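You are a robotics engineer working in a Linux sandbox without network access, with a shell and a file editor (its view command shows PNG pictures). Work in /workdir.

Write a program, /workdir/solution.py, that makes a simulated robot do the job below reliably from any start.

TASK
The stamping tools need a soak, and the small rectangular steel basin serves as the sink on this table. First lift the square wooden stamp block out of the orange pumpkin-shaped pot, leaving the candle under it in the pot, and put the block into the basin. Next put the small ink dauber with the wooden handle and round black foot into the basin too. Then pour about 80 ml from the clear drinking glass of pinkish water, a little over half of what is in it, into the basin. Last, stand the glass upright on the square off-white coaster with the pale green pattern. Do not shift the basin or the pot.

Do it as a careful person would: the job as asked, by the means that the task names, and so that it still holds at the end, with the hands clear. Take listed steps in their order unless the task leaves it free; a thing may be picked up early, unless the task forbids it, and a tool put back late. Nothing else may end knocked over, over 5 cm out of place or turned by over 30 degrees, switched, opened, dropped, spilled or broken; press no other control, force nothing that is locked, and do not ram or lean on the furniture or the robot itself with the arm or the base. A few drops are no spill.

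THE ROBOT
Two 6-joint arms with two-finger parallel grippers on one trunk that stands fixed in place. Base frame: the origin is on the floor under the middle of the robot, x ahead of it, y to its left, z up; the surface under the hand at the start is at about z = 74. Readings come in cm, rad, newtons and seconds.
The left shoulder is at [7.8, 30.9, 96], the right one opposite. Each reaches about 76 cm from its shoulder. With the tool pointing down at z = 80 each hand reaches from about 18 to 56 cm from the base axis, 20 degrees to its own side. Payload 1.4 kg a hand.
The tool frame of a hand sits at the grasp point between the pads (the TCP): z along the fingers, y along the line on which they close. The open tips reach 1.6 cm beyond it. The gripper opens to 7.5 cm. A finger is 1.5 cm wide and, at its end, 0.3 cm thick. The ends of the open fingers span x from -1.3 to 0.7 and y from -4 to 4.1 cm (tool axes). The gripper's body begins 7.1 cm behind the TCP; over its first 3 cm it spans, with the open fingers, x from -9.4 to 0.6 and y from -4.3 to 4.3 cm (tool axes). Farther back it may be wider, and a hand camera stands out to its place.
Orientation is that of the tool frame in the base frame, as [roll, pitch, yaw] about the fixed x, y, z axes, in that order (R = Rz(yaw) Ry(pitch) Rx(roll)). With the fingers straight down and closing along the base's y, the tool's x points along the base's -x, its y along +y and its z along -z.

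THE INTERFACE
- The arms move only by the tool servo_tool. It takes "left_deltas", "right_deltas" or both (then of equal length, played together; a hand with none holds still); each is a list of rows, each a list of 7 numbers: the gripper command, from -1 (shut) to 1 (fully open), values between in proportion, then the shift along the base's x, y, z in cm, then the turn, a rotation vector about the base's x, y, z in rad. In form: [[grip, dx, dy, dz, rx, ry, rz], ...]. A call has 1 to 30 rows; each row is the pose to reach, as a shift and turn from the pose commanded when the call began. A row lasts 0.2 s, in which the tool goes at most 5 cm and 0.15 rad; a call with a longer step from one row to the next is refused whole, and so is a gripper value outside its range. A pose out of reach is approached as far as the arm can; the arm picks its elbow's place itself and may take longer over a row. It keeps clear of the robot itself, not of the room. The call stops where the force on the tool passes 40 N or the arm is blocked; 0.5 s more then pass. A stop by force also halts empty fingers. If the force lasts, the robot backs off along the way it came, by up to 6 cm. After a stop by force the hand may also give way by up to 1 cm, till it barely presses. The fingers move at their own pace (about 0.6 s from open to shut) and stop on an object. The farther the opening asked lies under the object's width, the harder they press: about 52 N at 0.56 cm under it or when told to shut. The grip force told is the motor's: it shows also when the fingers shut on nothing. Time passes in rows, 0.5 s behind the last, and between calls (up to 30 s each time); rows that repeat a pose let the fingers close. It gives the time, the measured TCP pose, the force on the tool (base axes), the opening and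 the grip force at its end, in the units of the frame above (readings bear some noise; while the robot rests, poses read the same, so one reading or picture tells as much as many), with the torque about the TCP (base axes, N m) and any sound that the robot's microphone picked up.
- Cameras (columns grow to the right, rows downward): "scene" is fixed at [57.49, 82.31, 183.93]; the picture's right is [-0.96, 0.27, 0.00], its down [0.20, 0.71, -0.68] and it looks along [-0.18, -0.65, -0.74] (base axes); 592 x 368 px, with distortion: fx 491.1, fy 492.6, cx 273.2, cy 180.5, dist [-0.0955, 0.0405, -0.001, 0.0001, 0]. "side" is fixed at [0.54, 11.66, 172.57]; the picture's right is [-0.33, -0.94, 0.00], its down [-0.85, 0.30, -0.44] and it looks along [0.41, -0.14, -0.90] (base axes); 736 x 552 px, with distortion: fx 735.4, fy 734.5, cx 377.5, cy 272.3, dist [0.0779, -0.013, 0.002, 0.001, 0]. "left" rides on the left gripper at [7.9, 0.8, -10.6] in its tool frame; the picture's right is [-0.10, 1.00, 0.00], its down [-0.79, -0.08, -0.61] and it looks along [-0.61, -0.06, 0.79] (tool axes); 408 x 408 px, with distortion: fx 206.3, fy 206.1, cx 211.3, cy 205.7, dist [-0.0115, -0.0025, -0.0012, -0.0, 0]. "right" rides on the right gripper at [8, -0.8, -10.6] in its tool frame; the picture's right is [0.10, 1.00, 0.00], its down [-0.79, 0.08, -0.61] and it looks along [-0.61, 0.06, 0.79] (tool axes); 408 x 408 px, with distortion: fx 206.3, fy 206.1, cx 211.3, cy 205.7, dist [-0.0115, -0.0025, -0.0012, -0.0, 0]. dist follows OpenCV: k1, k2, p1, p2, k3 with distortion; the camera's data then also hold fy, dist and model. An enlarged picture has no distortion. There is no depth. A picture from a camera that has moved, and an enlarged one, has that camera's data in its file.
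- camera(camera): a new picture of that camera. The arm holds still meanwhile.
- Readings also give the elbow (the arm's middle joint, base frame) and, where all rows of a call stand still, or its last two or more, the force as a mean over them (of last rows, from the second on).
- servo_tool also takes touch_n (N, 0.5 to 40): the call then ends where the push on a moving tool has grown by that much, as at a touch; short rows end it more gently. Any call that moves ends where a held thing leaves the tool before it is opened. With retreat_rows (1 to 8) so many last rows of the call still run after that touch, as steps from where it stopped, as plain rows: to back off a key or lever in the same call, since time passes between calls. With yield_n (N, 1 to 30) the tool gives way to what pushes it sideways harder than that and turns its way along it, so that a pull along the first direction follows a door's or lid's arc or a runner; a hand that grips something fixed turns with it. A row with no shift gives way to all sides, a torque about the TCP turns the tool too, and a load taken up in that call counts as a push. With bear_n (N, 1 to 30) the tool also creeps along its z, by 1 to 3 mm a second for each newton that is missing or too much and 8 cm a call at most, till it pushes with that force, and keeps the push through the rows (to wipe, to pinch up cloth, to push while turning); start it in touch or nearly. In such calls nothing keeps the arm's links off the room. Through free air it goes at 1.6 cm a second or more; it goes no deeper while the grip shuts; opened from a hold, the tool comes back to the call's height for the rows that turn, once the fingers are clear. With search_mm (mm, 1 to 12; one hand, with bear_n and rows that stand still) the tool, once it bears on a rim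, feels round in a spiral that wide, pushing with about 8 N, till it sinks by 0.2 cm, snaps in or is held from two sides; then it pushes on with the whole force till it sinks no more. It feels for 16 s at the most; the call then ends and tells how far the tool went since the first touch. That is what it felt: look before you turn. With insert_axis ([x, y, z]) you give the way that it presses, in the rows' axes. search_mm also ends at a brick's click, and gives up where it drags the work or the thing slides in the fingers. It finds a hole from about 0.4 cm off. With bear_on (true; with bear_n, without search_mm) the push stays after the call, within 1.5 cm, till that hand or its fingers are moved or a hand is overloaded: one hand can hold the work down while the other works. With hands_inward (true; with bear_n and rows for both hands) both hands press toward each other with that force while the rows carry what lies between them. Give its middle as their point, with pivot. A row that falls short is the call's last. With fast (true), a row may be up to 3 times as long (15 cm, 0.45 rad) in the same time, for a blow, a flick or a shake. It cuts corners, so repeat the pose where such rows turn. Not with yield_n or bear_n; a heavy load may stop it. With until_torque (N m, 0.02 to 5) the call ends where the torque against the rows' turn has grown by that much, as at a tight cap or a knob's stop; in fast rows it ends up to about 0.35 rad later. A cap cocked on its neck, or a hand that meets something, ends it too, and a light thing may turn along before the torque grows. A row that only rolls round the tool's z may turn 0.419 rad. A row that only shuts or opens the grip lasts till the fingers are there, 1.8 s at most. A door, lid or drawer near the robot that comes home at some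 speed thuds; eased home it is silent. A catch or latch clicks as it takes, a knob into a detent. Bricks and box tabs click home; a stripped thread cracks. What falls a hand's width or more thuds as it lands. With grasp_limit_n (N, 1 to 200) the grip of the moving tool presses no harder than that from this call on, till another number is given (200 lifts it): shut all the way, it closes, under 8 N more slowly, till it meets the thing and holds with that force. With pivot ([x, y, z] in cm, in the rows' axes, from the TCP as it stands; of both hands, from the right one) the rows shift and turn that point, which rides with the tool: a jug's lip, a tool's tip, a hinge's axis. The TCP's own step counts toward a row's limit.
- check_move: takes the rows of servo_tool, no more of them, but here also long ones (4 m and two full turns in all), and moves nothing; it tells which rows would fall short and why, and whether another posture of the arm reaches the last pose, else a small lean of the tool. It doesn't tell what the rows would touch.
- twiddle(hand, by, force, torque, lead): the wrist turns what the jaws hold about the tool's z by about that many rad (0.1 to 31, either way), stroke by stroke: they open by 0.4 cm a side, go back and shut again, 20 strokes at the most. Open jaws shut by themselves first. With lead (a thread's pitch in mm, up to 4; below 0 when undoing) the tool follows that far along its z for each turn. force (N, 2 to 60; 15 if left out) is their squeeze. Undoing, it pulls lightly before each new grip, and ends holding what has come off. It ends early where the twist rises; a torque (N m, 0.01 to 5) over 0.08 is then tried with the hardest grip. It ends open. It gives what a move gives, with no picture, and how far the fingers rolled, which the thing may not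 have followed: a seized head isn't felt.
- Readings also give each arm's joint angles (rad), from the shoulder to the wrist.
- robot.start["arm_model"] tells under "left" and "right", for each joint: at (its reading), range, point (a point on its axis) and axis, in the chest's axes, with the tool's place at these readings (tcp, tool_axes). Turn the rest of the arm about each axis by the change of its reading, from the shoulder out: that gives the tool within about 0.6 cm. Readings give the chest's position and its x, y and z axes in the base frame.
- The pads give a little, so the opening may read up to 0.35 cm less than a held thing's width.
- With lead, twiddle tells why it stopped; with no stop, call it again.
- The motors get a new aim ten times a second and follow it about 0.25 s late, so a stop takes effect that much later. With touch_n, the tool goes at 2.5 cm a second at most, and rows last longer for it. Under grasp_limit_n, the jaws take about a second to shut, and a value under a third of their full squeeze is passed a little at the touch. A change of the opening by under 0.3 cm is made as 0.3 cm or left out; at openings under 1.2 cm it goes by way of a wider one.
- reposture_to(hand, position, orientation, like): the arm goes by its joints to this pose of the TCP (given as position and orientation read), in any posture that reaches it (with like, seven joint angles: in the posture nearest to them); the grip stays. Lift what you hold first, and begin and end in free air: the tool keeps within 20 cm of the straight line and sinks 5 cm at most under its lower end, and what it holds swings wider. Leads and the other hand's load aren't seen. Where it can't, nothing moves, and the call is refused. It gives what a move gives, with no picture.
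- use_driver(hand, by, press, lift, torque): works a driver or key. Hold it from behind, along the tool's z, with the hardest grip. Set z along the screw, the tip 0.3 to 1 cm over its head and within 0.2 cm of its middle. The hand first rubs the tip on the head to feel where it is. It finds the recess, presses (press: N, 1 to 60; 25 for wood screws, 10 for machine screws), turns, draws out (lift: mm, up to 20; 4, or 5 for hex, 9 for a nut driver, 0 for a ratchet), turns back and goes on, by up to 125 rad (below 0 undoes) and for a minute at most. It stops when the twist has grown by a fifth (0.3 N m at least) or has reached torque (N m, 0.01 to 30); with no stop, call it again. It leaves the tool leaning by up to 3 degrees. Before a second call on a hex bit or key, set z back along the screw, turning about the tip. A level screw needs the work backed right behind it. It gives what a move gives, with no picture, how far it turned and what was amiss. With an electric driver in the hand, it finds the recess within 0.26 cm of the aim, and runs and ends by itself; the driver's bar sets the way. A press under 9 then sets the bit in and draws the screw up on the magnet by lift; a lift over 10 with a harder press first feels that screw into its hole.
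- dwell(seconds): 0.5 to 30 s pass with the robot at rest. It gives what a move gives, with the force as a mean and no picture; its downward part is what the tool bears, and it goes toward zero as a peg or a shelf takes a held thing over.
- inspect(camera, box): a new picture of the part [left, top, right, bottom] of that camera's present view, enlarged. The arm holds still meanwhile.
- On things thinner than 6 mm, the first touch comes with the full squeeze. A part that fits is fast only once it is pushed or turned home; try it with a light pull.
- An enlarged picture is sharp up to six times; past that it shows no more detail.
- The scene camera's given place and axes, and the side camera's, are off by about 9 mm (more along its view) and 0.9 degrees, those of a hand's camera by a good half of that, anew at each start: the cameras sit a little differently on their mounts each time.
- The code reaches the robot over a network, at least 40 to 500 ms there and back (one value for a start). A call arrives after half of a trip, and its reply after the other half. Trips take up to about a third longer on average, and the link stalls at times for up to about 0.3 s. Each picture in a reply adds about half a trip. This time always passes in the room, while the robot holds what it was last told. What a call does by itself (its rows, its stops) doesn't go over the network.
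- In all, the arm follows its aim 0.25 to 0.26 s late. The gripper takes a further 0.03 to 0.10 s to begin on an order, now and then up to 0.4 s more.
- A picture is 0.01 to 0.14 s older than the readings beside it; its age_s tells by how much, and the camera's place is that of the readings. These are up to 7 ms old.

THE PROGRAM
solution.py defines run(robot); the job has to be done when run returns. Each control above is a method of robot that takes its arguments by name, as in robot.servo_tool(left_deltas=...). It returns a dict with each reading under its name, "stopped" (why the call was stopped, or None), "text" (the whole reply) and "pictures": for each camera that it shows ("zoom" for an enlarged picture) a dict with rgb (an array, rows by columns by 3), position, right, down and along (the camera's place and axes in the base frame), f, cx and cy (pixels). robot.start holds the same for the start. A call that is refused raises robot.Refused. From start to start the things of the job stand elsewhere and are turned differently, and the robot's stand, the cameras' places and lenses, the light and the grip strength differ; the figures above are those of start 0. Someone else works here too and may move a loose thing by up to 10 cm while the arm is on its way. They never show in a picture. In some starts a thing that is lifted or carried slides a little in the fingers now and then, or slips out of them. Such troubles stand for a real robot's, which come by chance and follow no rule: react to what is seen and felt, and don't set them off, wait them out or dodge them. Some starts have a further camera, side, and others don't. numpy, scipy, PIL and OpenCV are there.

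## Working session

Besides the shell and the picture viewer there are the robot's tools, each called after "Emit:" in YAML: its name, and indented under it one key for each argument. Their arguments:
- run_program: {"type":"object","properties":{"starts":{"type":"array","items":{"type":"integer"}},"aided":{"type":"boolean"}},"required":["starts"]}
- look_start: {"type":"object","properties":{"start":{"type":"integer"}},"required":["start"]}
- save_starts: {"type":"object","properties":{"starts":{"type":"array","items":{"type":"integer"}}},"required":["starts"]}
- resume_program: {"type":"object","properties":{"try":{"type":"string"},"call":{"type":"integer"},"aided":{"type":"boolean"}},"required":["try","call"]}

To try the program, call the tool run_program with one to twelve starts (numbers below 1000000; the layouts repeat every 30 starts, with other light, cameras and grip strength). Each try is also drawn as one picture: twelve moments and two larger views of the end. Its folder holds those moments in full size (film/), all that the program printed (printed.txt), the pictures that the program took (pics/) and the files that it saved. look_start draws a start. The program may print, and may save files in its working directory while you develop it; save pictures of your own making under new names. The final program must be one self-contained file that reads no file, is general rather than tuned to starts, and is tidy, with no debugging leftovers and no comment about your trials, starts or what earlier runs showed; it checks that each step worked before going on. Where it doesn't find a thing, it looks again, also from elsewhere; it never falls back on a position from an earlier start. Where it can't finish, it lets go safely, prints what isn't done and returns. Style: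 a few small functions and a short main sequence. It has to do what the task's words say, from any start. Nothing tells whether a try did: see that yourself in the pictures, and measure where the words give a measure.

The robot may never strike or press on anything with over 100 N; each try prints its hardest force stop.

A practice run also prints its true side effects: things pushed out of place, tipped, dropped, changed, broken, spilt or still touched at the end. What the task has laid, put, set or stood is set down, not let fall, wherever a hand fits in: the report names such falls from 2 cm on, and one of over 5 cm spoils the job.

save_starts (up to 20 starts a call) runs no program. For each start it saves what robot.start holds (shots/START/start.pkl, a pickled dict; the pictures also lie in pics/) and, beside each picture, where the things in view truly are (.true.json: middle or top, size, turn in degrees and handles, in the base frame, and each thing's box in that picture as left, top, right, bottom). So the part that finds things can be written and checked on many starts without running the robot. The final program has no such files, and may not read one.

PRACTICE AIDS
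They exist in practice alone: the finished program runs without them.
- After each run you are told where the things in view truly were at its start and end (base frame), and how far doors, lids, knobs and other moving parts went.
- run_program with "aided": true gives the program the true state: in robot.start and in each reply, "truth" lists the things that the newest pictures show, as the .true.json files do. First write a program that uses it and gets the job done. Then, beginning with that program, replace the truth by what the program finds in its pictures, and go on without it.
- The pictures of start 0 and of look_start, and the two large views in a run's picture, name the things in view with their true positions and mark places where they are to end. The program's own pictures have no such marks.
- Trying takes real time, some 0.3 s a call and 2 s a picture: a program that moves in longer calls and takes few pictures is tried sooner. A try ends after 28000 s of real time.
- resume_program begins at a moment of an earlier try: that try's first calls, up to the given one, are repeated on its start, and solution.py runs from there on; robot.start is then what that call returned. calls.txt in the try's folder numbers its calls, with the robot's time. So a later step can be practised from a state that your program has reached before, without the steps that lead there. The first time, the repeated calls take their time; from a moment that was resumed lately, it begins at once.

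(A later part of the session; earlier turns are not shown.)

```bash
cd /workdir && cat src/50_arm.py src/60_steps.py src/90_dev.py
```

```text
# ---------------------------------------------------------------- moving

OPEN = 7.5
PARK = {"left": tool_pose((24, 40, 104), 10, 10), "right": tool_pose((24, -40, 104), -10, 10)}


def distance(a, b):
    """How far two poses are apart, in cm and in degrees."""
    return np.linalg.norm(spot(a) - spot(b)), np.degrees(np.linalg.norm(turn_between(a, b)))


class Arm(Eye):
    """An arm with the camera on its hand. Its poses are those of the true fingers, as far as they are known."""

    def __init__(self, robot, world, name):
        super().__init__(robot, world, name)
        self.reply, self.opening, self.load = robot.start, OPEN, None
        view = View(robot.start["pictures"][name])
        (fingers,), (score,) = refine(view, OPEN_FINGERS, self.read[None], 0.6, (0, 0, 0), 25)
        self.told = inverse(self.read) @ view.camera
        self.mount = inverse(fingers) @ view.camera if score > 0.4 else self.told

    @property
    def read(self):
        return pose(self.reply[f"{self.name}_position"], Rotation.from_euler("xyz", self.reply[f"{self.name}_orientation"]).as_rotvec())

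    @property
    def tool(self):
        return nudged(self.read, self.world.fix[self.name])

    @property
    def width(self):
        return self.reply[f"{self.name}_width"]

    def mask(self, view):
        tool = view.camera @ inverse(self.mount)
        view.hide_hand(tool, self.width)
        if self.load:
            view.hide(HULLS[self.load[0]], tool @ self.load[1])

    def blank_view(self):
        """What the camera has in view, in the tool's frame."""
        view = View(self.robot.start["pictures"][self.name])
        view.camera = self.mount
        self.mask(view)
        return view

    def follow(self, poses, **options):
        """Runs through the poses, one to a row; tells why it was stopped, if it was."""
        start, before = self.tool, self.read
        for part in np.array_split(poses, -(-len(poses) // 30)):
            rows = [[2 * self.opening / OPEN - 1, *(spot(row) - spot(start)), *turn_between(start, row)] for row in part]
            self.reply = self.robot.servo_tool(**{f"{self.name}_deltas": np.array(rows).tolist()}, **options)
            start = part[-1]
            if self.reply["stopped"]:
                break
        change = np.hypot(*np.divide(distance(before, self.read), (20, 50)))
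        self.world.loosen(self.name, spreads(0.4, 0.4, 1, 1) * change ** 2)
        return self.reply["stopped"]

    def glide(self, *goals, pace=1.0, **options):
        """Goes straight from goal to goal, starting and stopping gently."""
        legs = []
        for start, end in zip([self.tool, *goals], goals):
            swing = abs(heading_of(end) - heading_of(start))
            count = int(max(*np.divide(distance(start, end), (3, 4.5)), swing / 4.5) / pace) + 1
            shares = np.arange(1, count + 1) / count
            legs.append(between(start, end, shares ** 2 * (3 - 2 * shares)))
        return self.follow(np.concatenate(legs), **options)

    def move(self, *goals, within=1.5, pace=1.0):
        """Glides, and then makes up for what the soft joints fall short."""
        for goals in (goals, goals[-1:], goals[-1:]):
            if self.glide(*goals, pace=pace):
                raise Trouble(f"the {self.name} arm was stopped: {self.reply['stopped']}")
            if max(np.divide(distance(self.tool, goals[-1]), (1, 4))) < within:
                break

    def travel(self, goal, within=1.5):
        if max(np.divide(distance(self.tool, goal), (1, 4))) > 2:
            self.move(*route(self, goal), within=within, pace=0.7 if self.load else 1.0)

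    def descend(self, goal, *heights):
        """The joints stick when they reverse, so the hand is set right in stages of one way down."""
        for height in heights:
            self.move(raised(goal, height), within=2, pace=0.3)

    def grip(self, opening, force=200):
        self.opening = opening
        self.follow(np.array([self.tool] * 2), grasp_limit_n=force)
# ---------------------------------------------------------------- the job

LOOKOUTS = [("right", tool_pose((31, -12, 105), 8, 18)), ("right", tool_pose((37, -16, 106), 0, 28)),
            ("left", tool_pose((32, 14, 106), -12, 20)), ("right", tool_pose((30, -20, 98), 0, 10))]


def park(world, but=None):
    for hand in HANDS:
        if world.eyes[hand] is not but and max(distance(world.eyes[hand].tool, PARK[hand])) > 12:
            world.eyes[hand].travel(PARK[hand], 3)


def survey(world, names):
    missing = list(names)
    for hand, place in LOOKOUTS:
        arm = world.eyes[hand]
        park(world, arm)
        arm.travel(place, 3)
        for name in arm.look(*missing):
            missing.remove(name)
        if not missing:
            return
    raise Trouble(f"not found: {', '.join(missing)}")


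def approach(arm, name, plan, hover):
    """Brings the hand over the planned pose, looking twice on the way; gives that pose as last corrected."""
    world, tried = arm.world, []
    for _ in range(6):
        planned, goal = world.at[name], plan()
        arm.travel(viewpoint(arm, name, goal, tried))
        if not arm.look(name):
            tried.append(arm.tool)
            continue
        if max(np.divide(distance(planned, world.at[name]), (2, 8))) > 1:
            planned, goal = world.at[name], plan()
        arm.travel(raised(world.at[name] @ inverse(planned) @ goal, hover), 1)
        arm.look(name)
        if max(np.divide(distance(planned, world.at[name]), (3, 12))) < 1:
            return world.at[name] @ inverse(planned) @ goal
    raise Trouble(f"the {name} is not to be found")


def check_load(arm):
    name, held = arm.load
    arm.zoom(arm.view(), carried(arm.tool @ held, HULLS[name]))
    if not GRIPS[name].widths[0] < arm.width < GRIPS[name].widths[1]:
        raise Trouble(f"the {name} is not in the fingers")


def pick_up(world, name):
    arm, held = choose_grip([world.eyes[hand] for hand in HANDS], name)
    grip = GRIPS[name]
    park(world, arm)
    arm.opening = OPEN
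    goal = approach(arm, name, lambda: plan_pick(arm, name, held)[1], grip.hover)
    arm.grip(grip.opening)
    arm.descend(goal, 1.8, 0)
    arm.grip(0, 60 if name == "glass" else 30)
    if not grip.widths[0] < arm.width < grip.widths[1]:
        raise Trouble(f"the {name} is not in the fingers")
    arm.load = name, inverse(arm.tool) @ world.at.pop(name)
    arm.move(raised(arm.tool, 7), pace=0.4)
    check_load(arm)
    return arm


def set_down(arm, goal, hover):
    check_load(arm)
    name, held = arm.load
    arm.descend(goal, 3, 1.3, 0)
    for _ in range(0 if name == "block" else 4):
        before = arm.tool
        arm.move(raised(before, -0.5))
        if spot(before)[2] - spot(arm.tool)[2] < 0.25:
            break
    arm.view()
    arm.world.put(name, yawed(xyz(*spot(arm.tool @ held)[:2], TABLE + RESTS[name]), yaw_of(arm.tool @ held)), 0.8)
    arm.grip(GRIPS[name].opening if name == "glass" else arm.width + 1.0)
    arm.load = None
    arm.move(raised(arm.tool, hover + 1), pace=0.4)
    arm.opening = OPEN


def into_basin(world, name):
    arm = pick_up(world, name)
    set_down(arm, approach(arm, "basin", lambda: plan_into_basin(arm, *arm.load)[1], 7.5), 7.5)
    arm.travel(viewpoint(arm, "basin", arm.tool))
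    arm.look(name)


def pour(arm):
    held, plan = arm.load[1], []

    def start():
        plan[:] = plan_pour(arm, held)[1:]
        return pouring(*plan, 0, held)

    goal = approach(arm, "basin", start, 0)
    spout, turn = goal @ inverse(pouring(*plan, 0, held)) @ plan[0], plan[1]
    check_load(arm)
    for tilts in (np.linspace(0, 20, 6)[1:], np.linspace(20, 40, 7)[1:], np.linspace(40, 57, 15)[1:], np.r_[np.linspace(57, 65, 8)[1:], [65] * 10]):
        arm.follow(pouring(spout, turn, tilts, held))
        arm.view()
    arm.follow(pouring(spout, turn, np.linspace(65, 0, 26)[1:], held))
    arm.robot.dwell(seconds=3)
    check_load(arm)


def run(robot):
    world = World()
    arms = [Arm(robot, world, hand) for hand in HANDS]
    try:
        survey(world, ["basin", "pot", "dauber", "glass", "coaster"])
        arms[1].find_table_edge()
        world.put("block", pose(7.5 * UP) @ world.at["pot"], 8)
        park(world, arms[0])
        arms[0].travel(LOOKOUTS[2][1], 3)
        arms[0].look("block")
        into_basin(world, "block")
        into_basin(world, "dauber")
        arm = pick_up(world, "glass")
        pour(arm)
        set_down(arm, approach(arm, "coaster", lambda: plan_onto_coaster(arm, arm.load[1])[1], 4), 4)
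        arm.travel(viewpoint(arm, "glass", arm.tool))
        arm.look("glass")
        park(world)
    except Trouble as trouble:
        print("Not done:", trouble)
# DEV APPENDIX
import pickle, sys, time, traceback
np.set_printoptions(precision=2, suppress=True, linewidth=220)
NAMES = {'block': 'flower rubber stamp', 'dauber': 'ink dauber', 'basin': 'cleaner tank', 'glass': 'dye cup', 'coaster': 'coaster blank', 'pot': 'pumpkin bowl'}
LOG, STATE = [], dict(truth={}, n=0, clock=0)


def _hp(t):
    return '(%5.1f %5.1f %5.1f h%4.0f p%3.0f)' % (*spot(t), heading_of(t), np.degrees(np.arccos(np.clip(-t[2, 2], -1, 1))))


def _fr(t):
    return '(%5.1f %5.1f %5.1f y%4.0f t%3.0f)' % (*spot(t), yaw_of(t), tilt_of(t))


def _true(n):
    t = STATE['truth'].get(NAMES[n])
    return '' if t is None else 'true(%5.1f %5.1f %5.1f y%4.0f t%3.0f)' % (*t['centre'][:2], t['foot_top_z'][0], t['yaw'], t.get('tilt', 0))


class Proxy:
    def __init__(self, robot):
        self.r, self.start, self.Refused = robot, robot.start, robot.Refused

    def __getattr__(self, name):
        def call(**kw):
            o = getattr(self.r, name)(**kw)
            STATE['n'] += 1
            STATE['clock'] = o.get('clock', STATE['clock'])
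            if 'truth' in o: STATE['truth'] = {t['name']: t for t in o['truth']}
            if (o['stopped'] or 'reach' in o['text'] or 'sound' in o['text'] or 'hear' in o['text'] or 'thud' in o['text']):
                print('   !!', STATE['n'], '|', ' '.join(l for l in o['text'].split('\n') if not l.startswith(('left_', 'right_', 'chest', 'clock', 'right joints', 'left joints')))[:300])
            return o
        return call


def _wrap(owner, name, after=None, before=None):
    old = getattr(owner, name) if owner is not None else globals()[name]

    def new(*a, **k):
        if before: before(*a, **k)
        r = old(*a, **k)
        if after: after(r, *a, **k)
        return r
    if owner is None: globals()[name] = new
    else: setattr(owner, name, new)


def _view_of(view, eye, picture):
    view.entry = dict(n=STATE['n'], eye=eye.name, picture=picture, camera=view.camera, mount=eye.mount, told=eye.told, at=dict(eye.world.at),
                      load=getattr(eye, 'load', None), width=getattr(eye, 'width', None), truth=STATE['truth'], view=view, found=[], step=STATE.get('step'))
    LOG.append(view.entry)
    if view.entry['load'] and view.lens[0, 0] < 210:
        print('     %d held %s %s %s' % (STATE['n'], eye.load[0], _fr(eye.tool @ eye.load[1]), _true(eye.load[0])))


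def _search(r, view, name, area, height, *a):
    view.entry['found'].append((name, r[0], r[1], view.camera))
    print('     %d %s %s %-7s %.2f %s %s' % (view.entry['n'], view.eye[0], 'Z' if view.lens[0, 0] > 210 else ' ', name, r[1], _fr(r[0]), _true(name)))


def _take(world, name, seen, view):
    if name in world.at:
        miss, _, w = world.misfit(name, seen, view)
        print('        take %s chi %.1f miss %s' % (name, miss @ w @ miss, miss[:3]))


def _follow(r, arm, poses, **k):
    print('  %d t%.0f %s %2d %s -> %s d%s w%.2f F%s fix%s %s' % (STATE['n'], STATE['clock'], arm.name[0], len(poses), _hp(poses[-1]), _hp(arm.tool), spot(arm.tool) - spot(poses[-1]), arm.width,
          np.round(arm.reply[arm.name + '_ft_force']), np.round(arm.world.fix[arm.name] * [1, 1, 1, 57.3, 57.3, 57.3], 1), k or ''))


def _step(name):
    def before(*a, **k):
        STATE['step'] = name + ' ' + ' '.join(x for x in a if isinstance(x, str))
        print('==', STATE['step'], 'cpu %.0f' % time.process_time())
    return before


_wrap(Eye, 'view_of', _view_of)
_wrap(None, 'search', _search)
_wrap(World, 'take_in', before=_take)
_wrap(Arm, 'follow', _follow)
for _n in ('survey', 'approach', 'pick_up', 'set_down', 'pour', 'check_load'): _wrap(None, _n, before=_step(_n))
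_run = run


def run(robot):
    STATE['truth'] = {t['name']: t for t in robot.start.get('truth', [])}
    global print
    real, out, lines = print, open('log.txt', 'w'), []

    def print(*a, **k):
        real(*a, file=out)
        out.flush()
        if not str(a[0]).startswith((' ', '=')): real(*a)
    try:
        _run(Proxy(robot))
    except Exception:
        print(traceback.format_exc()[-700:])
    for e in LOG:
        e['white'] = e.pop('view').white
    pickle.dump(LOG, open('log.pkl', 'wb'))
    print('end clock %.0f cpu %.0f' % (STATE['clock'], time.process_time()))
```

```bash
cd /workdir && cat dev.py lv.py d4.py c1.py d1.py d3.py; ls runs; ls runs/012_start5; cat runs/012_start5/log.txt | grep -v take | cut -c1-220 | tail -90
```

```text
import glob,json,pickle,sys,time
for f in sorted(glob.glob('/workdir/src/[0-8]*.py')): exec(compile(open(f).read(),f,'exec'))
from show import sheet
np.set_printoptions(precision=2,suppress=True,linewidth=200)
NAMES={'block':'flower rubber stamp','dauber':'ink dauber','basin':'cleaner tank','glass':'dye cup','coaster':'coaster blank','pot':'pumpkin bowl'}
def true_pose(T,n):
    t=T[NAMES[n]]; return yawed([t['centre'][0],t['centre'][1],t['foot_top_z'][0]],t['yaw'])
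def draw(view,outline,frame,im=None,col=(0,0,255),k=1):
    if im is None: im=cv2.resize(view.rgb[...,::-1],None,fx=k,fy=k,interpolation=cv2.INTER_CUBIC).copy()
    on,out,w=view.trace(outline,frame[None])
    for u in (on[0][w[0]>0.5]+0.5)*k-0.5:
        if np.abs(u).max()<5000: cv2.circle(im,(int(u[0]*16),int(u[1]*16)),16,col,-1,cv2.LINE_AA,4)
    return im
def facing(view,at):
    d=spot(view.camera)-at; return yawed(at,np.degrees(np.arctan2(d[...,1],d[...,0])))
def read_pose(o,h):
    F=pose(o[h+'_position']); F[:3,:3]=Rotation.from_euler('xyz',o[h+'_orientation']).as_matrix(); return F
def start_truth(s):
    T={}
    for f in glob.glob(f'/workdir/shots/{s}/pics/*.true.json'):
        for t in json.load(open(f))['things']: T[t['name']]=t
    return T
# usage: lv.py out run:n,n,n run:n ... : sheet of logged pictures with the fits drawn
from dev import *
def load(run):
    return pickle.load(open(glob.glob(f'/workdir/runs/{run.replace("_","_start")}/log.pkl')[0],'rb'))
def view_from(e,mask=True):
    v=View(e['picture']); v.camera=e['camera']; v.white=e['white']
    if mask and e['width'] is not None:
        tool=v.camera@inverse(e['mount']); v.hide_hand(tool,e['width'])
        if e['load']: v.hide(HULLS[e['load'][0]],tool@e['load'][1])
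    return v
if __name__=='__main__':
  ims=[]
  for a in sys.argv[2:]:
    r,ns=a.split(':'); ns=ns.split(',')
    for e in load(r):
        if ns==['all'] or str(e['n']) in ns:
            v=view_from(e); im=v.rgb[...,::-1].copy()
            for name,f,s,cam in e['found']:
                v.camera=cam
                if s>0.15: draw(v,OUTLINES[name],f,im,(0,0,255) if s>SIGHTING[name][0] else (255,0,0))
            if e['load']:
                v.camera=e['camera']; draw(v,OUTLINES[e['load'][0]],v.camera@inverse(e['mount'])@e['load'][1],im,(0,255,0))
            ims.append((f"{r}:{e['n']} {e['eye'][0]} {e['step']}",im))
  c=min(len(ims),3 if len(ims)<10 else 4); sheet(ims,c,sys.argv[1],*([408,408] if c<4 else [340,340]))
from lv import *
for r in sys.argv[1:]:
    L=load(r); o=''
    for e in L:
        if e['load'] and e['load'][0]=='glass' and e['picture']['f']<210 and NAMES['glass'] in e['truth']:
            t=e['truth'][NAMES['glass']]; tool=e['camera']@inverse(e['mount']); g=tool@e['load'][1]
            ref='coaster' if e['step'] in('approach coaster',) or o.count('|')>9 else 'basin'
            d=''
            if NAMES[ref] in e['truth']:
                c=carried(g,np.array([[0,0,4.6]]))[0]-spot(e['at'][ref]); d=np.array(t['centre'])-spot(true_pose(e['truth'],ref))-c
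            o+='|%d %s %.1f/%.1f w%.2f %s '%(e['n'],ref[0],tilt_of(g),t['tilt'],e['width'],np.round(d,1) if len(d) else '')
            p=np.degrees(np.arccos(-(inverse(e['load'][1]))[2,2]))
    b=[(e['truth'][NAMES['block']]['centre'][2]) for e in L if NAMES['block'] in e['truth']]
    print(r,'pitch %.0f'%p,o,sorted(set(b)))
from dev import *
from types import SimpleNamespace as NS
from multiprocessing import Pool
def hp(t):
    a=np.cross(t[:3,1],UP); return 'h%4.0f p%3.0f'%(np.degrees(np.arctan2(a[1],a[0])),np.degrees(np.arccos(-t[2,2])))
def one(s):
    T=start_truth(s); W=World(); W.edge=T['pumpkin bowl']['centre'][0]-13.7
    for n in NAMES: W.put(n,true_pose(T,n),0.1)
    arms=[NS(name=h,world=W) for h in HANDS[::-1]]; o=f'{s:2d}'; t0=time.time()
    for n in ('block','dauber'):
        arm,held=choose_grip(arms,n); c1,t1=plan_pick(arm,n,held); c2,t2=plan_into_basin(arm,n,held)
        W.put(n,t2@held,0.1); l=spot(inverse(W.at['basin'])@W.at[n])
        o+=f' |{n[0]} {arm.name[0]} {c1:4.1f} {hp(t1)} {c2:4.1f} {hp(t2)[:5]} {l[0]:4.1f} {l[1]:2.0f}'
    arm,held=choose_grip(arms,'glass'); c1,t1=plan_pick(arm,'glass',held); c2,sp,turn=plan_pour(arm,held); c3,t3=plan_onto_coaster(arm,held)
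    o+=f' |g {arm.name[0]} {c1:4.1f} {hp(t1)} {c2:4.1f} d{yaw_of(sp):4.0f} t{turn:4.0f} z{sp[2,3]:.1f} {c3:4.1f} {hp(t3)[:5]} {time.time()-t0:.0f}s'
    return o
if __name__=='__main__':
    for o in Pool(2).imap(one,range(30)): print(o,flush=True)
from lv import *
def parts(v,name,f):
    o=OUTLINES[name]; sight=np.linalg.norm(spot(inverse(f)@v.camera)-o.middle); reach=max(1.4,o.detail*v.lens[0,0]/sight)
    on,out,w=v.trace(o,f[None]); c=v.contrast(o,on,out,reach,[-reach,0,reach])[0,:,0]; c=c*(2-c); w=w[0]*sample(v.free,on)[0]
    return 'edge %.2f'%v.score(o,f[None],reach)[0]+' ['+' '.join('%.2f/%d'%((a*b).sum()/max(b.sum(),1),b.sum()) for a,b in zip(np.split(c,o.ends),np.split(w,o.ends)))+'] like '+' '.join('%.2f'%v.likeness([p],f[None])[0] for p in PATCHES[name])
def tones(v,pts,f):
    c=v.colours(v.pixels(pts,f),1)-v.white; return xyz(c[...,1],warmth(c),pinkness(c))
if __name__=='__main__':
  L=load(sys.argv[1]); name=sys.argv[2]
  for e in L:
    if str(e['n']) in sys.argv[3:]:
        v=view_from(e); f0=true_pose(e['truth'],name)
        if name not in SYMMETRY: f0=facing(v,spot(f0))
        dx,dy=choices([-1.5,0,1.5],[-1.5,0,1.5]); fr,s=refine(v,OUTLINES[name],pose(xyz(dx,dy,0))@f0,1); f=fr[np.argmax(s)]
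        print(e['n'],parts(v,name,f),spot(f)-spot(f0),np.exp(v.white)-10)
        for p,c in PATCHES[name]:
            t=tones(v,p,f); print('     ',np.percentile(t,[10,50,90],axis=0).T.round(2).tolist())
from lv import *
G=Outline(0.14,(any_line,ALL,[arc(3.85,9.1,0,354,60)]),(any_line,ALL,mirrored(line((0.93,3.75,8.6),(0.93,3.75,1.5),14))),(pink_inside,ALL,[arc(3.5,1.0,-70,70,16)]))
ims=[]
for r,ns in (('009_1',(84,98,124)),('009_3',(87,99)),('009_5',(87,97)),('009_7',(83,)),('009_1',(144,))):
  for e in load(r):
    if e['n'] in ns:
        v=view_from(dict(e,load=None))
        if e['load']: f0=v.camera@inverse(e['mount'])@e['load'][1]
        else: f0=e['at']['glass']
        s=spot(inverse(f0)@v.camera); f0=f0@yawed((0,0,0),np.degrees(np.arctan2(s[1],s[0])))
        st=f0@pose(xyz(*choices([-.7,0,.7],[-.7,0,.7],[-.7,0,.7])))
        fr,sc=refine(v,G,st,0.5,(3,3,0.1)); f=fr[np.argmax(sc)]
        d=inverse(f0)@f; print(r,e['n'],sc.max().round(2),spot(d),np.degrees(turn_between(pose(),d)))
        im=draw(v,G,f)
        for u in v.pixels(arc(3.85,0,-76,76,16),f): cv2.circle(im,(int(u[0]),int(u[1])),1,(0,255,0),-1)
        ims.append((f"{r}:{e['n']}",im))
sheet(ims,3,'v/a.png',408,408)
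003_start11
004_start1
005_start1
006_start1
007_start10
007_start13
007_start2
007_start20
007_start23
007_start29
007_start4
007_start8
008_start1
009_start1
009_start2
009_start3
009_start5
009_start6
009_start7
010_start5
011_start5
012_start10
012_start11
012_start12
012_start2
012_start5
012_start7
012_start8
012_start9
calls.txt
film
film.png
log.pkl
log.txt
pics
printed.txt
solution.py
  71 t109 r  1 ( 53.0  -5.4  80.1 h   9 p 35) -> ( 53.1  -5.4  80.3 h   9 p 35) d[0.1  0.04 0.27] w2.27 F[-0. -1.  3.] fix[ 0.2 -0.6  0.8  3.  -3.1  3. ] 
     72 held dauber ( 53.9  -5.4  74.2 y 120 t  0) true( 53.1  -4.2  74.4 y-146 t  4)
  73 t110 r  2 ( 53.1  -5.4  80.3 h   9 p 35) -> ( 53.0  -5.4  80.2 h   9 p 35) d[-0.08 -0.01 -0.16] w3.27 F[-2. -1.  2.] fix[ 0.2 -0.6  0.8  3.  -3.1  3. ] {'grasp_limit_n': 200}
  74 t112 r  8 ( 53.0  -5.4  88.7 h   9 p 35) -> ( 52.6  -5.6  86.7 h   9 p 33) d[-0.42 -0.25 -2.01] w3.27 F[-2. -2. -4.] fix[ 0.2 -0.6  0.8  3.  -3.1  3. ] 
  75 t113 r  2 ( 53.0  -5.4  88.7 h   9 p 35) -> ( 53.0  -5.3  88.7 h   9 p 35) d[0.06 0.08 0.06] w3.27 F[-0. -1. -3.] fix[ 0.2 -0.6  0.8  3.  -3.1  3. ] 
  76 t116 r  8 ( 44.2  -6.7  93.2 h   9 p 24) -> ( 44.2  -6.3  94.5 h   9 p 26) d[-0.    0.47  1.22] w7.51 F[-5. -4. -2.] fix[ 0.2 -0.6  0.8  3.  -3.1  3. ] 
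     77 r   basin   0.82 ( 50.7  -7.4  73.9 y  10 t  0) true( 50.0  -5.7  74.0 y  10 t  0)
     77 r   block   0.38 ( 49.4  -7.3  74.1 y -41 t  2) true( 48.3  -6.0  75.0 y -41 t  3)
     77 r   dauber  0.56 ( 53.6  -5.7  74.5 y-172 t  1) true( 53.1  -4.4  74.4 y-146 t  0)
     77 r   dauber  0.23 ( 56.7  -5.2  74.0 y-171 t  1) true( 53.1  -4.4  74.4 y-146 t  0)
     78 r Z dauber  0.58 ( 53.4  -5.6  74.8 y-171 t  2) true( 53.1  -4.4  74.4 y-146 t  0)
== pick_up glass cpu 30
== approach glass cpu 38
  79 t129 r 13 ( 47.3 -37.7  91.7 h -10 p 28) -> ( 47.0 -37.7  91.5 h -10 p 26) d[-0.22 -0.03 -0.21] w7.51 F[-4.  2. -0.] fix[ 0.1 -0.4  0.8  3.4 -2.5  3.4] 
     80 r   glass   0.66 ( 50.3 -29.0  74.2 y-154 t  4) true( 50.4 -30.1  74.0 y 155 t  0)
     80 r   glass   0.64 ( 50.2 -29.0  74.2 y-154 t  4) true( 50.4 -30.1  74.0 y 155 t  0)
     81 r Z glass   0.73 ( 50.2 -29.0  74.3 y-156 t  4) true( 50.4 -30.1  74.0 y 155 t  0)
  82 t133 r 11 ( 50.5 -35.0  86.2 h -10 p 50) -> ( 50.7 -35.3  86.5 h -10 p 50) d[ 0.28 -0.34  0.26] w7.51 F[-4. -0.  1.] fix[ 0.5 -1.7  0.6  2.  -2.8  2.4] 
     83 r   glass   0.34 ( 51.2 -31.0  73.4 y-169 t  3) true( 50.4 -30.1  74.0 y 155 t  0)
     83 r   glass   0.11 ( 51.5 -31.1  73.5 y-171 t  4) true( 50.4 -30.1  74.0 y 155 t  0)
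     84 r Z glass   0.37 ( 51.2 -30.9  73.5 y-170 t  4) true( 50.4 -30.1  74.0 y 155 t  0)
  85 t134 r  2 ( 50.6 -35.1  87.0 h -11 p 50) -> ( 50.8 -35.1  87.2 h -11 p 50) d[ 0.24 -0.03  0.17] w3.59 F[ 0. -1.  1.] fix[ 0.3 -1.5  1.2  1.3 -2.2  1.9] {'grasp_limit_n': 200}
  86 t136 r  4 ( 50.5 -35.0  84.0 h -10 p 50) -> ( 50.4 -35.0  84.1 h -11 p 50) d[-0.08  0.01  0.06] w3.59 F[-0. -1.  3.] fix[ 0.3 -1.5  1.2  1.3 -2.2  1.9] 
  87 t137 r  3 ( 50.5 -35.0  82.2 h -10 p 50) -> ( 50.5 -35.0  82.1 h -10 p 50) d[-0.03 -0.02 -0.09] w3.59 F[-1. -1.  2.] fix[ 0.3 -1.5  1.2  1.3 -2.2  1.9] 
  88 t138 r  2 ( 50.5 -35.0  82.1 h -10 p 50) -> ( 50.6 -34.9  82.2 h  -9 p 51) d[0.08 0.14 0.02] w0.65 F[-1.  0.  2.] fix[ 0.3 -1.5  1.2  1.3 -2.2  1.9] {'grasp_limit_n': 60}
  89 t140 r  6 ( 50.6 -34.9  89.2 h  -9 p 51) -> ( 48.2 -34.8  86.0 h  -9 p 44) d[-2.35  0.12 -3.15] w0.57 F[ 0.  0. -6.] fix[ 0.3 -1.5  1.2  1.3 -2.2  1.9] 
  90 t142 r  4 ( 50.6 -34.9  89.2 h  -9 p 51) -> ( 50.3 -35.0  88.4 h  -9 p 49) d[-0.23 -0.08 -0.74] w0.57 F[-4. -0. -6.] fix[ 0.3 -1.5  1.2  1.3 -2.2  1.9] 
== check_load  cpu 39
     91 held glass ( 50.3 -31.3  80.3 y 148 t  2) true( 50.1 -30.4  79.2 y 158 t  7)
== pour  cpu 39
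== approach basin cpu 39
  93 t148 r 24 ( 41.3 -10.7  95.6 h  53 p 29) -> ( 42.9 -11.5  97.6 h  52 p 33) d[ 1.57 -0.78  2.04] w0.57 F[-4. -2. -6.] fix[ 0.3 -1.5  1.2  1.3 -2.2  1.9] 
  94 t149 r  2 ( 41.3 -10.7  95.6 h  53 p 29) -> ( 41.5 -10.5  96.1 h  53 p 29) d[0.19 0.24 0.53] w0.57 F[ 3. -0. -2.] fix[ 0.3 -1.5  1.2  1.3 -2.2  1.9] 
     95 held glass ( 36.7 -10.9  88.6 y-151 t 21) true( 37.7  -7.2  85.3 y-141 t 20)
     95 r   block   0.44 ( 48.3  -8.1  74.0 y -43 t  3) true( 48.3  -6.0  75.0 y -41 t  3)
     95 r   dauber  0.54 ( 52.6  -7.0  74.3 y-145 t  2) true( 53.1  -4.4  74.4 y-146 t  0)
     95 r   basin   0.57 ( 49.2  -8.3  73.7 y  10 t  4) true( 50.0  -5.7  74.0 y  10 t  0)
     95 r   basin   0.50 ( 48.7  -9.4  74.4 y  19 t  6) true( 50.0  -5.7  74.0 y  10 t  0)
     96 r Z basin   0.57 ( 49.5  -7.9  73.4 y   9 t  3) true( 50.0  -5.7  74.0 y  10 t  0)
  97 t156 r 19 ( 54.0  -9.0  91.1 h  53 p 51) -> ( 52.7  -9.4  89.6 h  53 p 48) d[-1.26 -0.32 -1.46] w0.57 F[-8. -2. -4.] fix[ 0.4 -0.8  1.4  1.7 -4.2  3. ] 
  98 t157 r  2 ( 54.0  -9.0  91.1 h  53 p 51) -> ( 54.3  -8.9  91.0 h  53 p 51) d[ 0.32  0.09 -0.11] w0.57 F[-1.  0. -4.] fix[ 0.4 -0.8  1.4  1.7 -4.2  3. ] 
     99 held glass ( 51.1  -6.9  82.8 y-149 t  1) true( 50.9  -5.5  81.3 y-141 t  6)
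     99 r   basin   0.16 ( 49.4  -7.6  74.7 y  14 t  2) true( 50.0  -5.7  74.0 y  10 t  0)
     99 r   basin   0.04 ( 61.7  -9.4  74.4 y 174 t  3) true( 50.0  -5.7  74.0 y  10 t  0)
== check_load  cpu 43
     100 held glass ( 51.1  -6.9  82.8 y-149 t  1) true( 50.9  -5.5  81.3 y-141 t  6)
  102 t160 r  5 ( 53.9  -9.0  93.1 h  52 p 59) -> ( 53.9  -9.1  91.7 h  52 p 57) d[ 0.06 -0.12 -1.49] w0.57 F[ 7.  2. -5.] fix[ 0.4 -0.8  1.4  1.7 -4.2  3. ] 
     103 held glass ( 53.2  -8.1  82.8 y-148 t 17) true( 51.8  -6.5  80.5 y-139 t 23)
  104 t162 r  6 ( 52.9  -8.7  94.0 h  48 p 70) -> ( 53.1  -8.5  93.4 h  50 p 70) d[ 0.15  0.17 -0.58] w0.57 F[ 4.  1. -4.] fix[ 0.4 -0.8  1.4  1.7 -4.2  3. ] 
     105 held glass ( 55.6  -8.5  84.8 y-141 t 39) true( 52.4  -6.6  81.7 y-133 t 44)
  106 t165 r 14 ( 51.6  -8.2  93.7 h  40 p 81) -> ( 52.2  -8.0  94.6 h  38 p 83) d[0.64 0.18 0.89] w0.57 F[-1. -2.  0.] fix[ 0.4 -0.8  1.4  1.7 -4.2  3. ] 
     107 held glass ( 57.2  -8.6  87.2 y-133 t 58) true( 52.7  -6.7  83.7 y-126 t 63)
  108 t169 r 17 ( 50.8  -7.9  93.2 h  33 p 87) -> ( 51.2  -7.7  93.7 h  32 p 88) d[0.37 0.22 0.5 ] w0.57 F[ 1. -0. -0.] fix[ 0.4 -0.8  1.4  1.7 -4.2  3. ] 
     109 held glass ( 57.1  -8.8  87.1 y-128 t 66) true( 52.0  -6.8  83.5 y-123 t 70)
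  110 t175 r 25 ( 54.0  -9.0  91.1 h  53 p 51) -> ( 53.0  -9.2  92.4 h  53 p 49) d[-0.93 -0.21  1.35] w0.57 F[-6. -2. -4.] fix[ 0.4 -0.8  1.4  1.7 -4.2  3. ] 
== check_load  cpu 43
     112 held glass ( 50.2  -7.8  84.1 y-149 t  4) true( 49.9  -6.0  82.5 y-141 t  9)
== approach coaster cpu 43
  114 t184 r 19 ( 28.4 -17.6  84.7 h  62 p 29) -> ( 29.2 -17.5  86.3 h  62 p 30) d[0.82 0.13 1.63] w0.54 F[-0.  0. -1.] fix[ 0.4 -0.8  1.4  1.7 -4.2  3. ] 
  115 t185 r  1 ( 28.4 -17.6  84.7 h  62 p 29) -> ( 28.3 -17.7  84.6 h  62 p 29) d[-0.08 -0.08 -0.08] w0.54 F[ 1.  0. -1.] fix[ 0.4 -0.8  1.4  1.7 -4.2  3. ] 
     116 held glass ( 23.5 -19.0  77.2 y-142 t 22) true( 24.3 -15.6  73.6 y-133 t 21)
     116 r   basin   0.54 ( 50.4  -7.3  73.6 y  11 t  2) true( 50.0  -5.7  74.0 y  10 t  0)
     116 r   block   0.05 ( 50.3  -6.2  74.9 y-138 t  0) true( 47.6  -7.5  75.7 y -36 t  3)
     116 r   dauber  0.40 ( 58.1  -1.9  73.5 y-143 t  1) true( 53.1  -4.4  74.4 y-146 t  0)
     116 r   coaster 0.85 ( 34.0 -18.0  74.3 y   0 t  0) true( 33.9 -16.7  74.0 y  90 t  0)
     116 r   coaster 0.75 ( 34.0 -18.0  74.3 y   0 t  0) true( 33.9 -16.7  74.0 y  90 t  0)
     117 r Z coaster 0.88 ( 33.8 -18.0  74.4 y   0 t  1) true( 33.9 -16.7  74.0 y  90 t  0)
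  118 t190 r 10 ( 37.7 -19.1  86.7 h  62 p 51) -> ( 37.8 -18.9  86.3 h  64 p 49) d[ 0.07  0.19 -0.4 ] w0.54 F[ 1.  1. -1.] fix[ 0.3 -0.3  1.   2.1 -5.5  3.4] 
     119 held glass ( 34.1 -17.7  78.3 y-139 t  2) true( 34.3 -16.7  77.2 y-131 t  4)
     119 r   block   0.10 ( 48.2  -6.6  74.9 y  59 t  1) true( 47.6  -7.5  75.7 y -36 t  3)
     119 r   dauber  0.30 ( 54.6  -2.4  74.3 y-128 t  1) true( 53.1  -4.4  74.4 y-146 t  0)
     119 r   coaster 0.22 ( 34.1 -15.6  73.8 y   0 t  1) true( 33.9 -16.7  74.0 y  90 t  0)
     119 r   coaster 0.03 ( 34.4 -15.3  74.1 y  42 t  0) true( 33.9 -16.7  74.0 y  90 t  0)
== set_down  cpu 46
== check_load  cpu 46
     120 held glass ( 34.1 -17.7  78.3 y-139 t  2) true( 34.3 -16.7  77.2 y-131 t  4)
  122 t192 r  2 ( 37.7 -19.1  85.7 h  62 p 51) -> ( 37.5 -19.2  85.4 h  63 p 51) d[-0.23 -0.09 -0.32] w0.54 F[ 3.  0. -2.] fix[ 0.3 -0.3  1.   2.1 -5.5  3.4] 
  123 t193 r  2 ( 37.7 -19.1  84.0 h  62 p 51) -> ( 37.8 -19.1  84.4 h  63 p 51) d[0.07 0.01 0.39] w0.54 F[ 0. -0. -1.] fix[ 0.3 -0.3  1.   2.1 -5.5  3.4] 
  124 t194 r  2 ( 37.7 -19.1  82.7 h  62 p 51) -> ( 38.2 -18.9  83.6 h  62 p 52) d[0.53 0.25 0.84] w0.54 F[ 2. -1.  3.] fix[ 0.3 -0.3  1.   2.1 -5.5  3.4] 
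  125 t195 r  1 ( 38.2 -18.9  83.1 h  62 p 52) -> ( 38.5 -18.7  83.5 h  62 p 53) d[0.22 0.14 0.41] w0.54 F[-3. -3.  5.] fix[ 0.3 -0.3  1.   2.1 -5.5  3.4] 
     126 held glass ( 35.3 -17.1  75.3 y-140 t  3) true( 35.1 -16.3  74.4 y-133 t  5)
  127 t196 r  2 ( 38.5 -18.7  83.5 h  62 p 53) -> ( 38.4 -18.7  83.2 h  62 p 53) d[-0.08  0.04 -0.28] w3.65 F[-1. -2.  3.] fix[ 0.3 -0.3  1.   2.1 -5.5  3.4] {'grasp_limit_n': 200}
  128 t198 r  5 ( 38.4 -18.7  88.2 h  62 p 53) -> ( 38.1 -18.8  87.4 h  63 p 53) d[-0.32 -0.1  -0.75] w3.65 F[-1.  1. -3.] fix[ 0.3 -0.3  1.   2.1 -5.5  3.4] 
  129 t200 r  9 ( 34.0 -20.1  91.9 h  63 p 31) -> ( 34.4 -20.1  92.8 h  62 p 32) d[0.38 0.01 0.87] w7.51 F[2. 0. 2.] fix[ 0.3 -0.3  1.   2.1 -5.5  3.4] 
     130 r   block   0.27 ( 48.2  -7.0  75.2 y -34 t  1) true( 47.6  -7.5  75.7 y -36 t  3)
     130 r   glass   0.56 ( 35.4 -16.8  74.7 y-112 t  2) true( 35.3 -16.4  74.6 y-137 t  0)
     130 r   glass   0.52 ( 35.4 -16.8  74.7 y-111 t  2) true( 35.3 -16.4  74.6 y-137 t  0)
     131 r Z glass   0.65 ( 35.4 -16.8  74.7 y-118 t  2) true( 35.3 -16.4  74.6 y-137 t  0)
  132 t207 r 23 ( 24.0 -40.0 104.0 h -10 p 10) -> ( 24.3 -40.1 103.5 h -11 p 12) d[ 0.29 -0.06 -0.47] w7.51 F[ 2. -4.  3.] fix[ 0.3 -0.3  0.9  1.9 -5.6  3.4] 
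end clock 207 cpu 47
```

View /workdir/runs/012_start5/film.png

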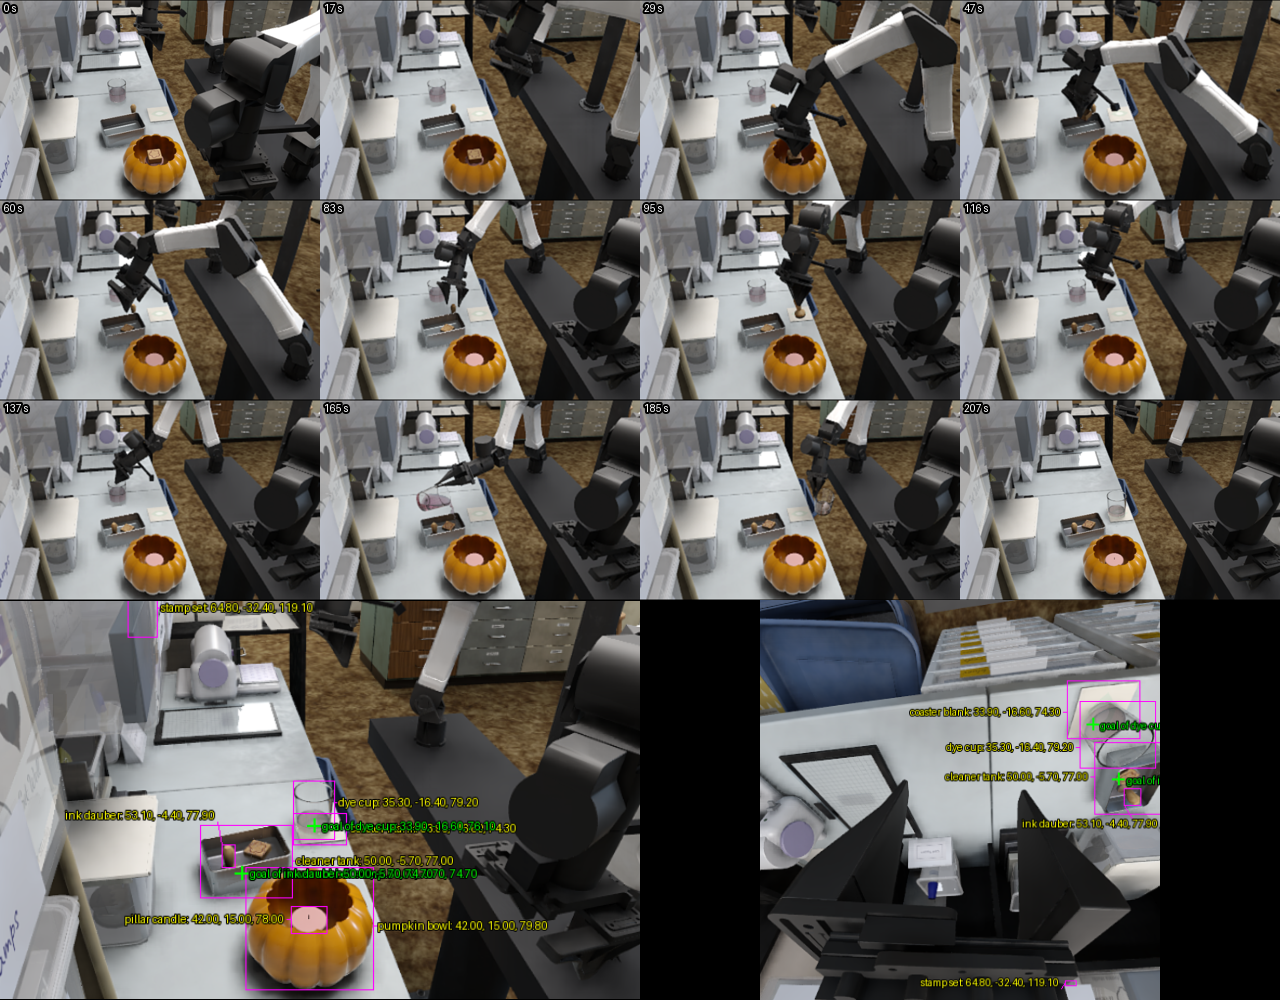

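```bash
cd /workdir && python lv.py v/a.png 012_5:80,81,84,91,92,101,107,109,113,121,130,131 && cat show.py
```

```text
import sys,pickle,cv2,numpy as np
def sheet(ims,cols,out,w=400,h=400):
    rows=-(-len(ims)//cols); M=np.zeros((rows*h,cols*w,3),np.uint8)
    for k,(tag,im) in enumerate(ims):
        s=min(w/im.shape[1],h/im.shape[0]); im=cv2.resize(im,None,fx=s,fy=s,interpolation=cv2.INTER_AREA if s<1 else cv2.INTER_CUBIC)[:h,:w].copy()
        cv2.putText(im,str(tag),(3,13),0,0.45,(0,255,255),1)
        M[k//cols*h:k//cols*h+im.shape[0],k%cols*w:k%cols*w+im.shape[1]]=im
    cv2.imwrite(out,M)
```

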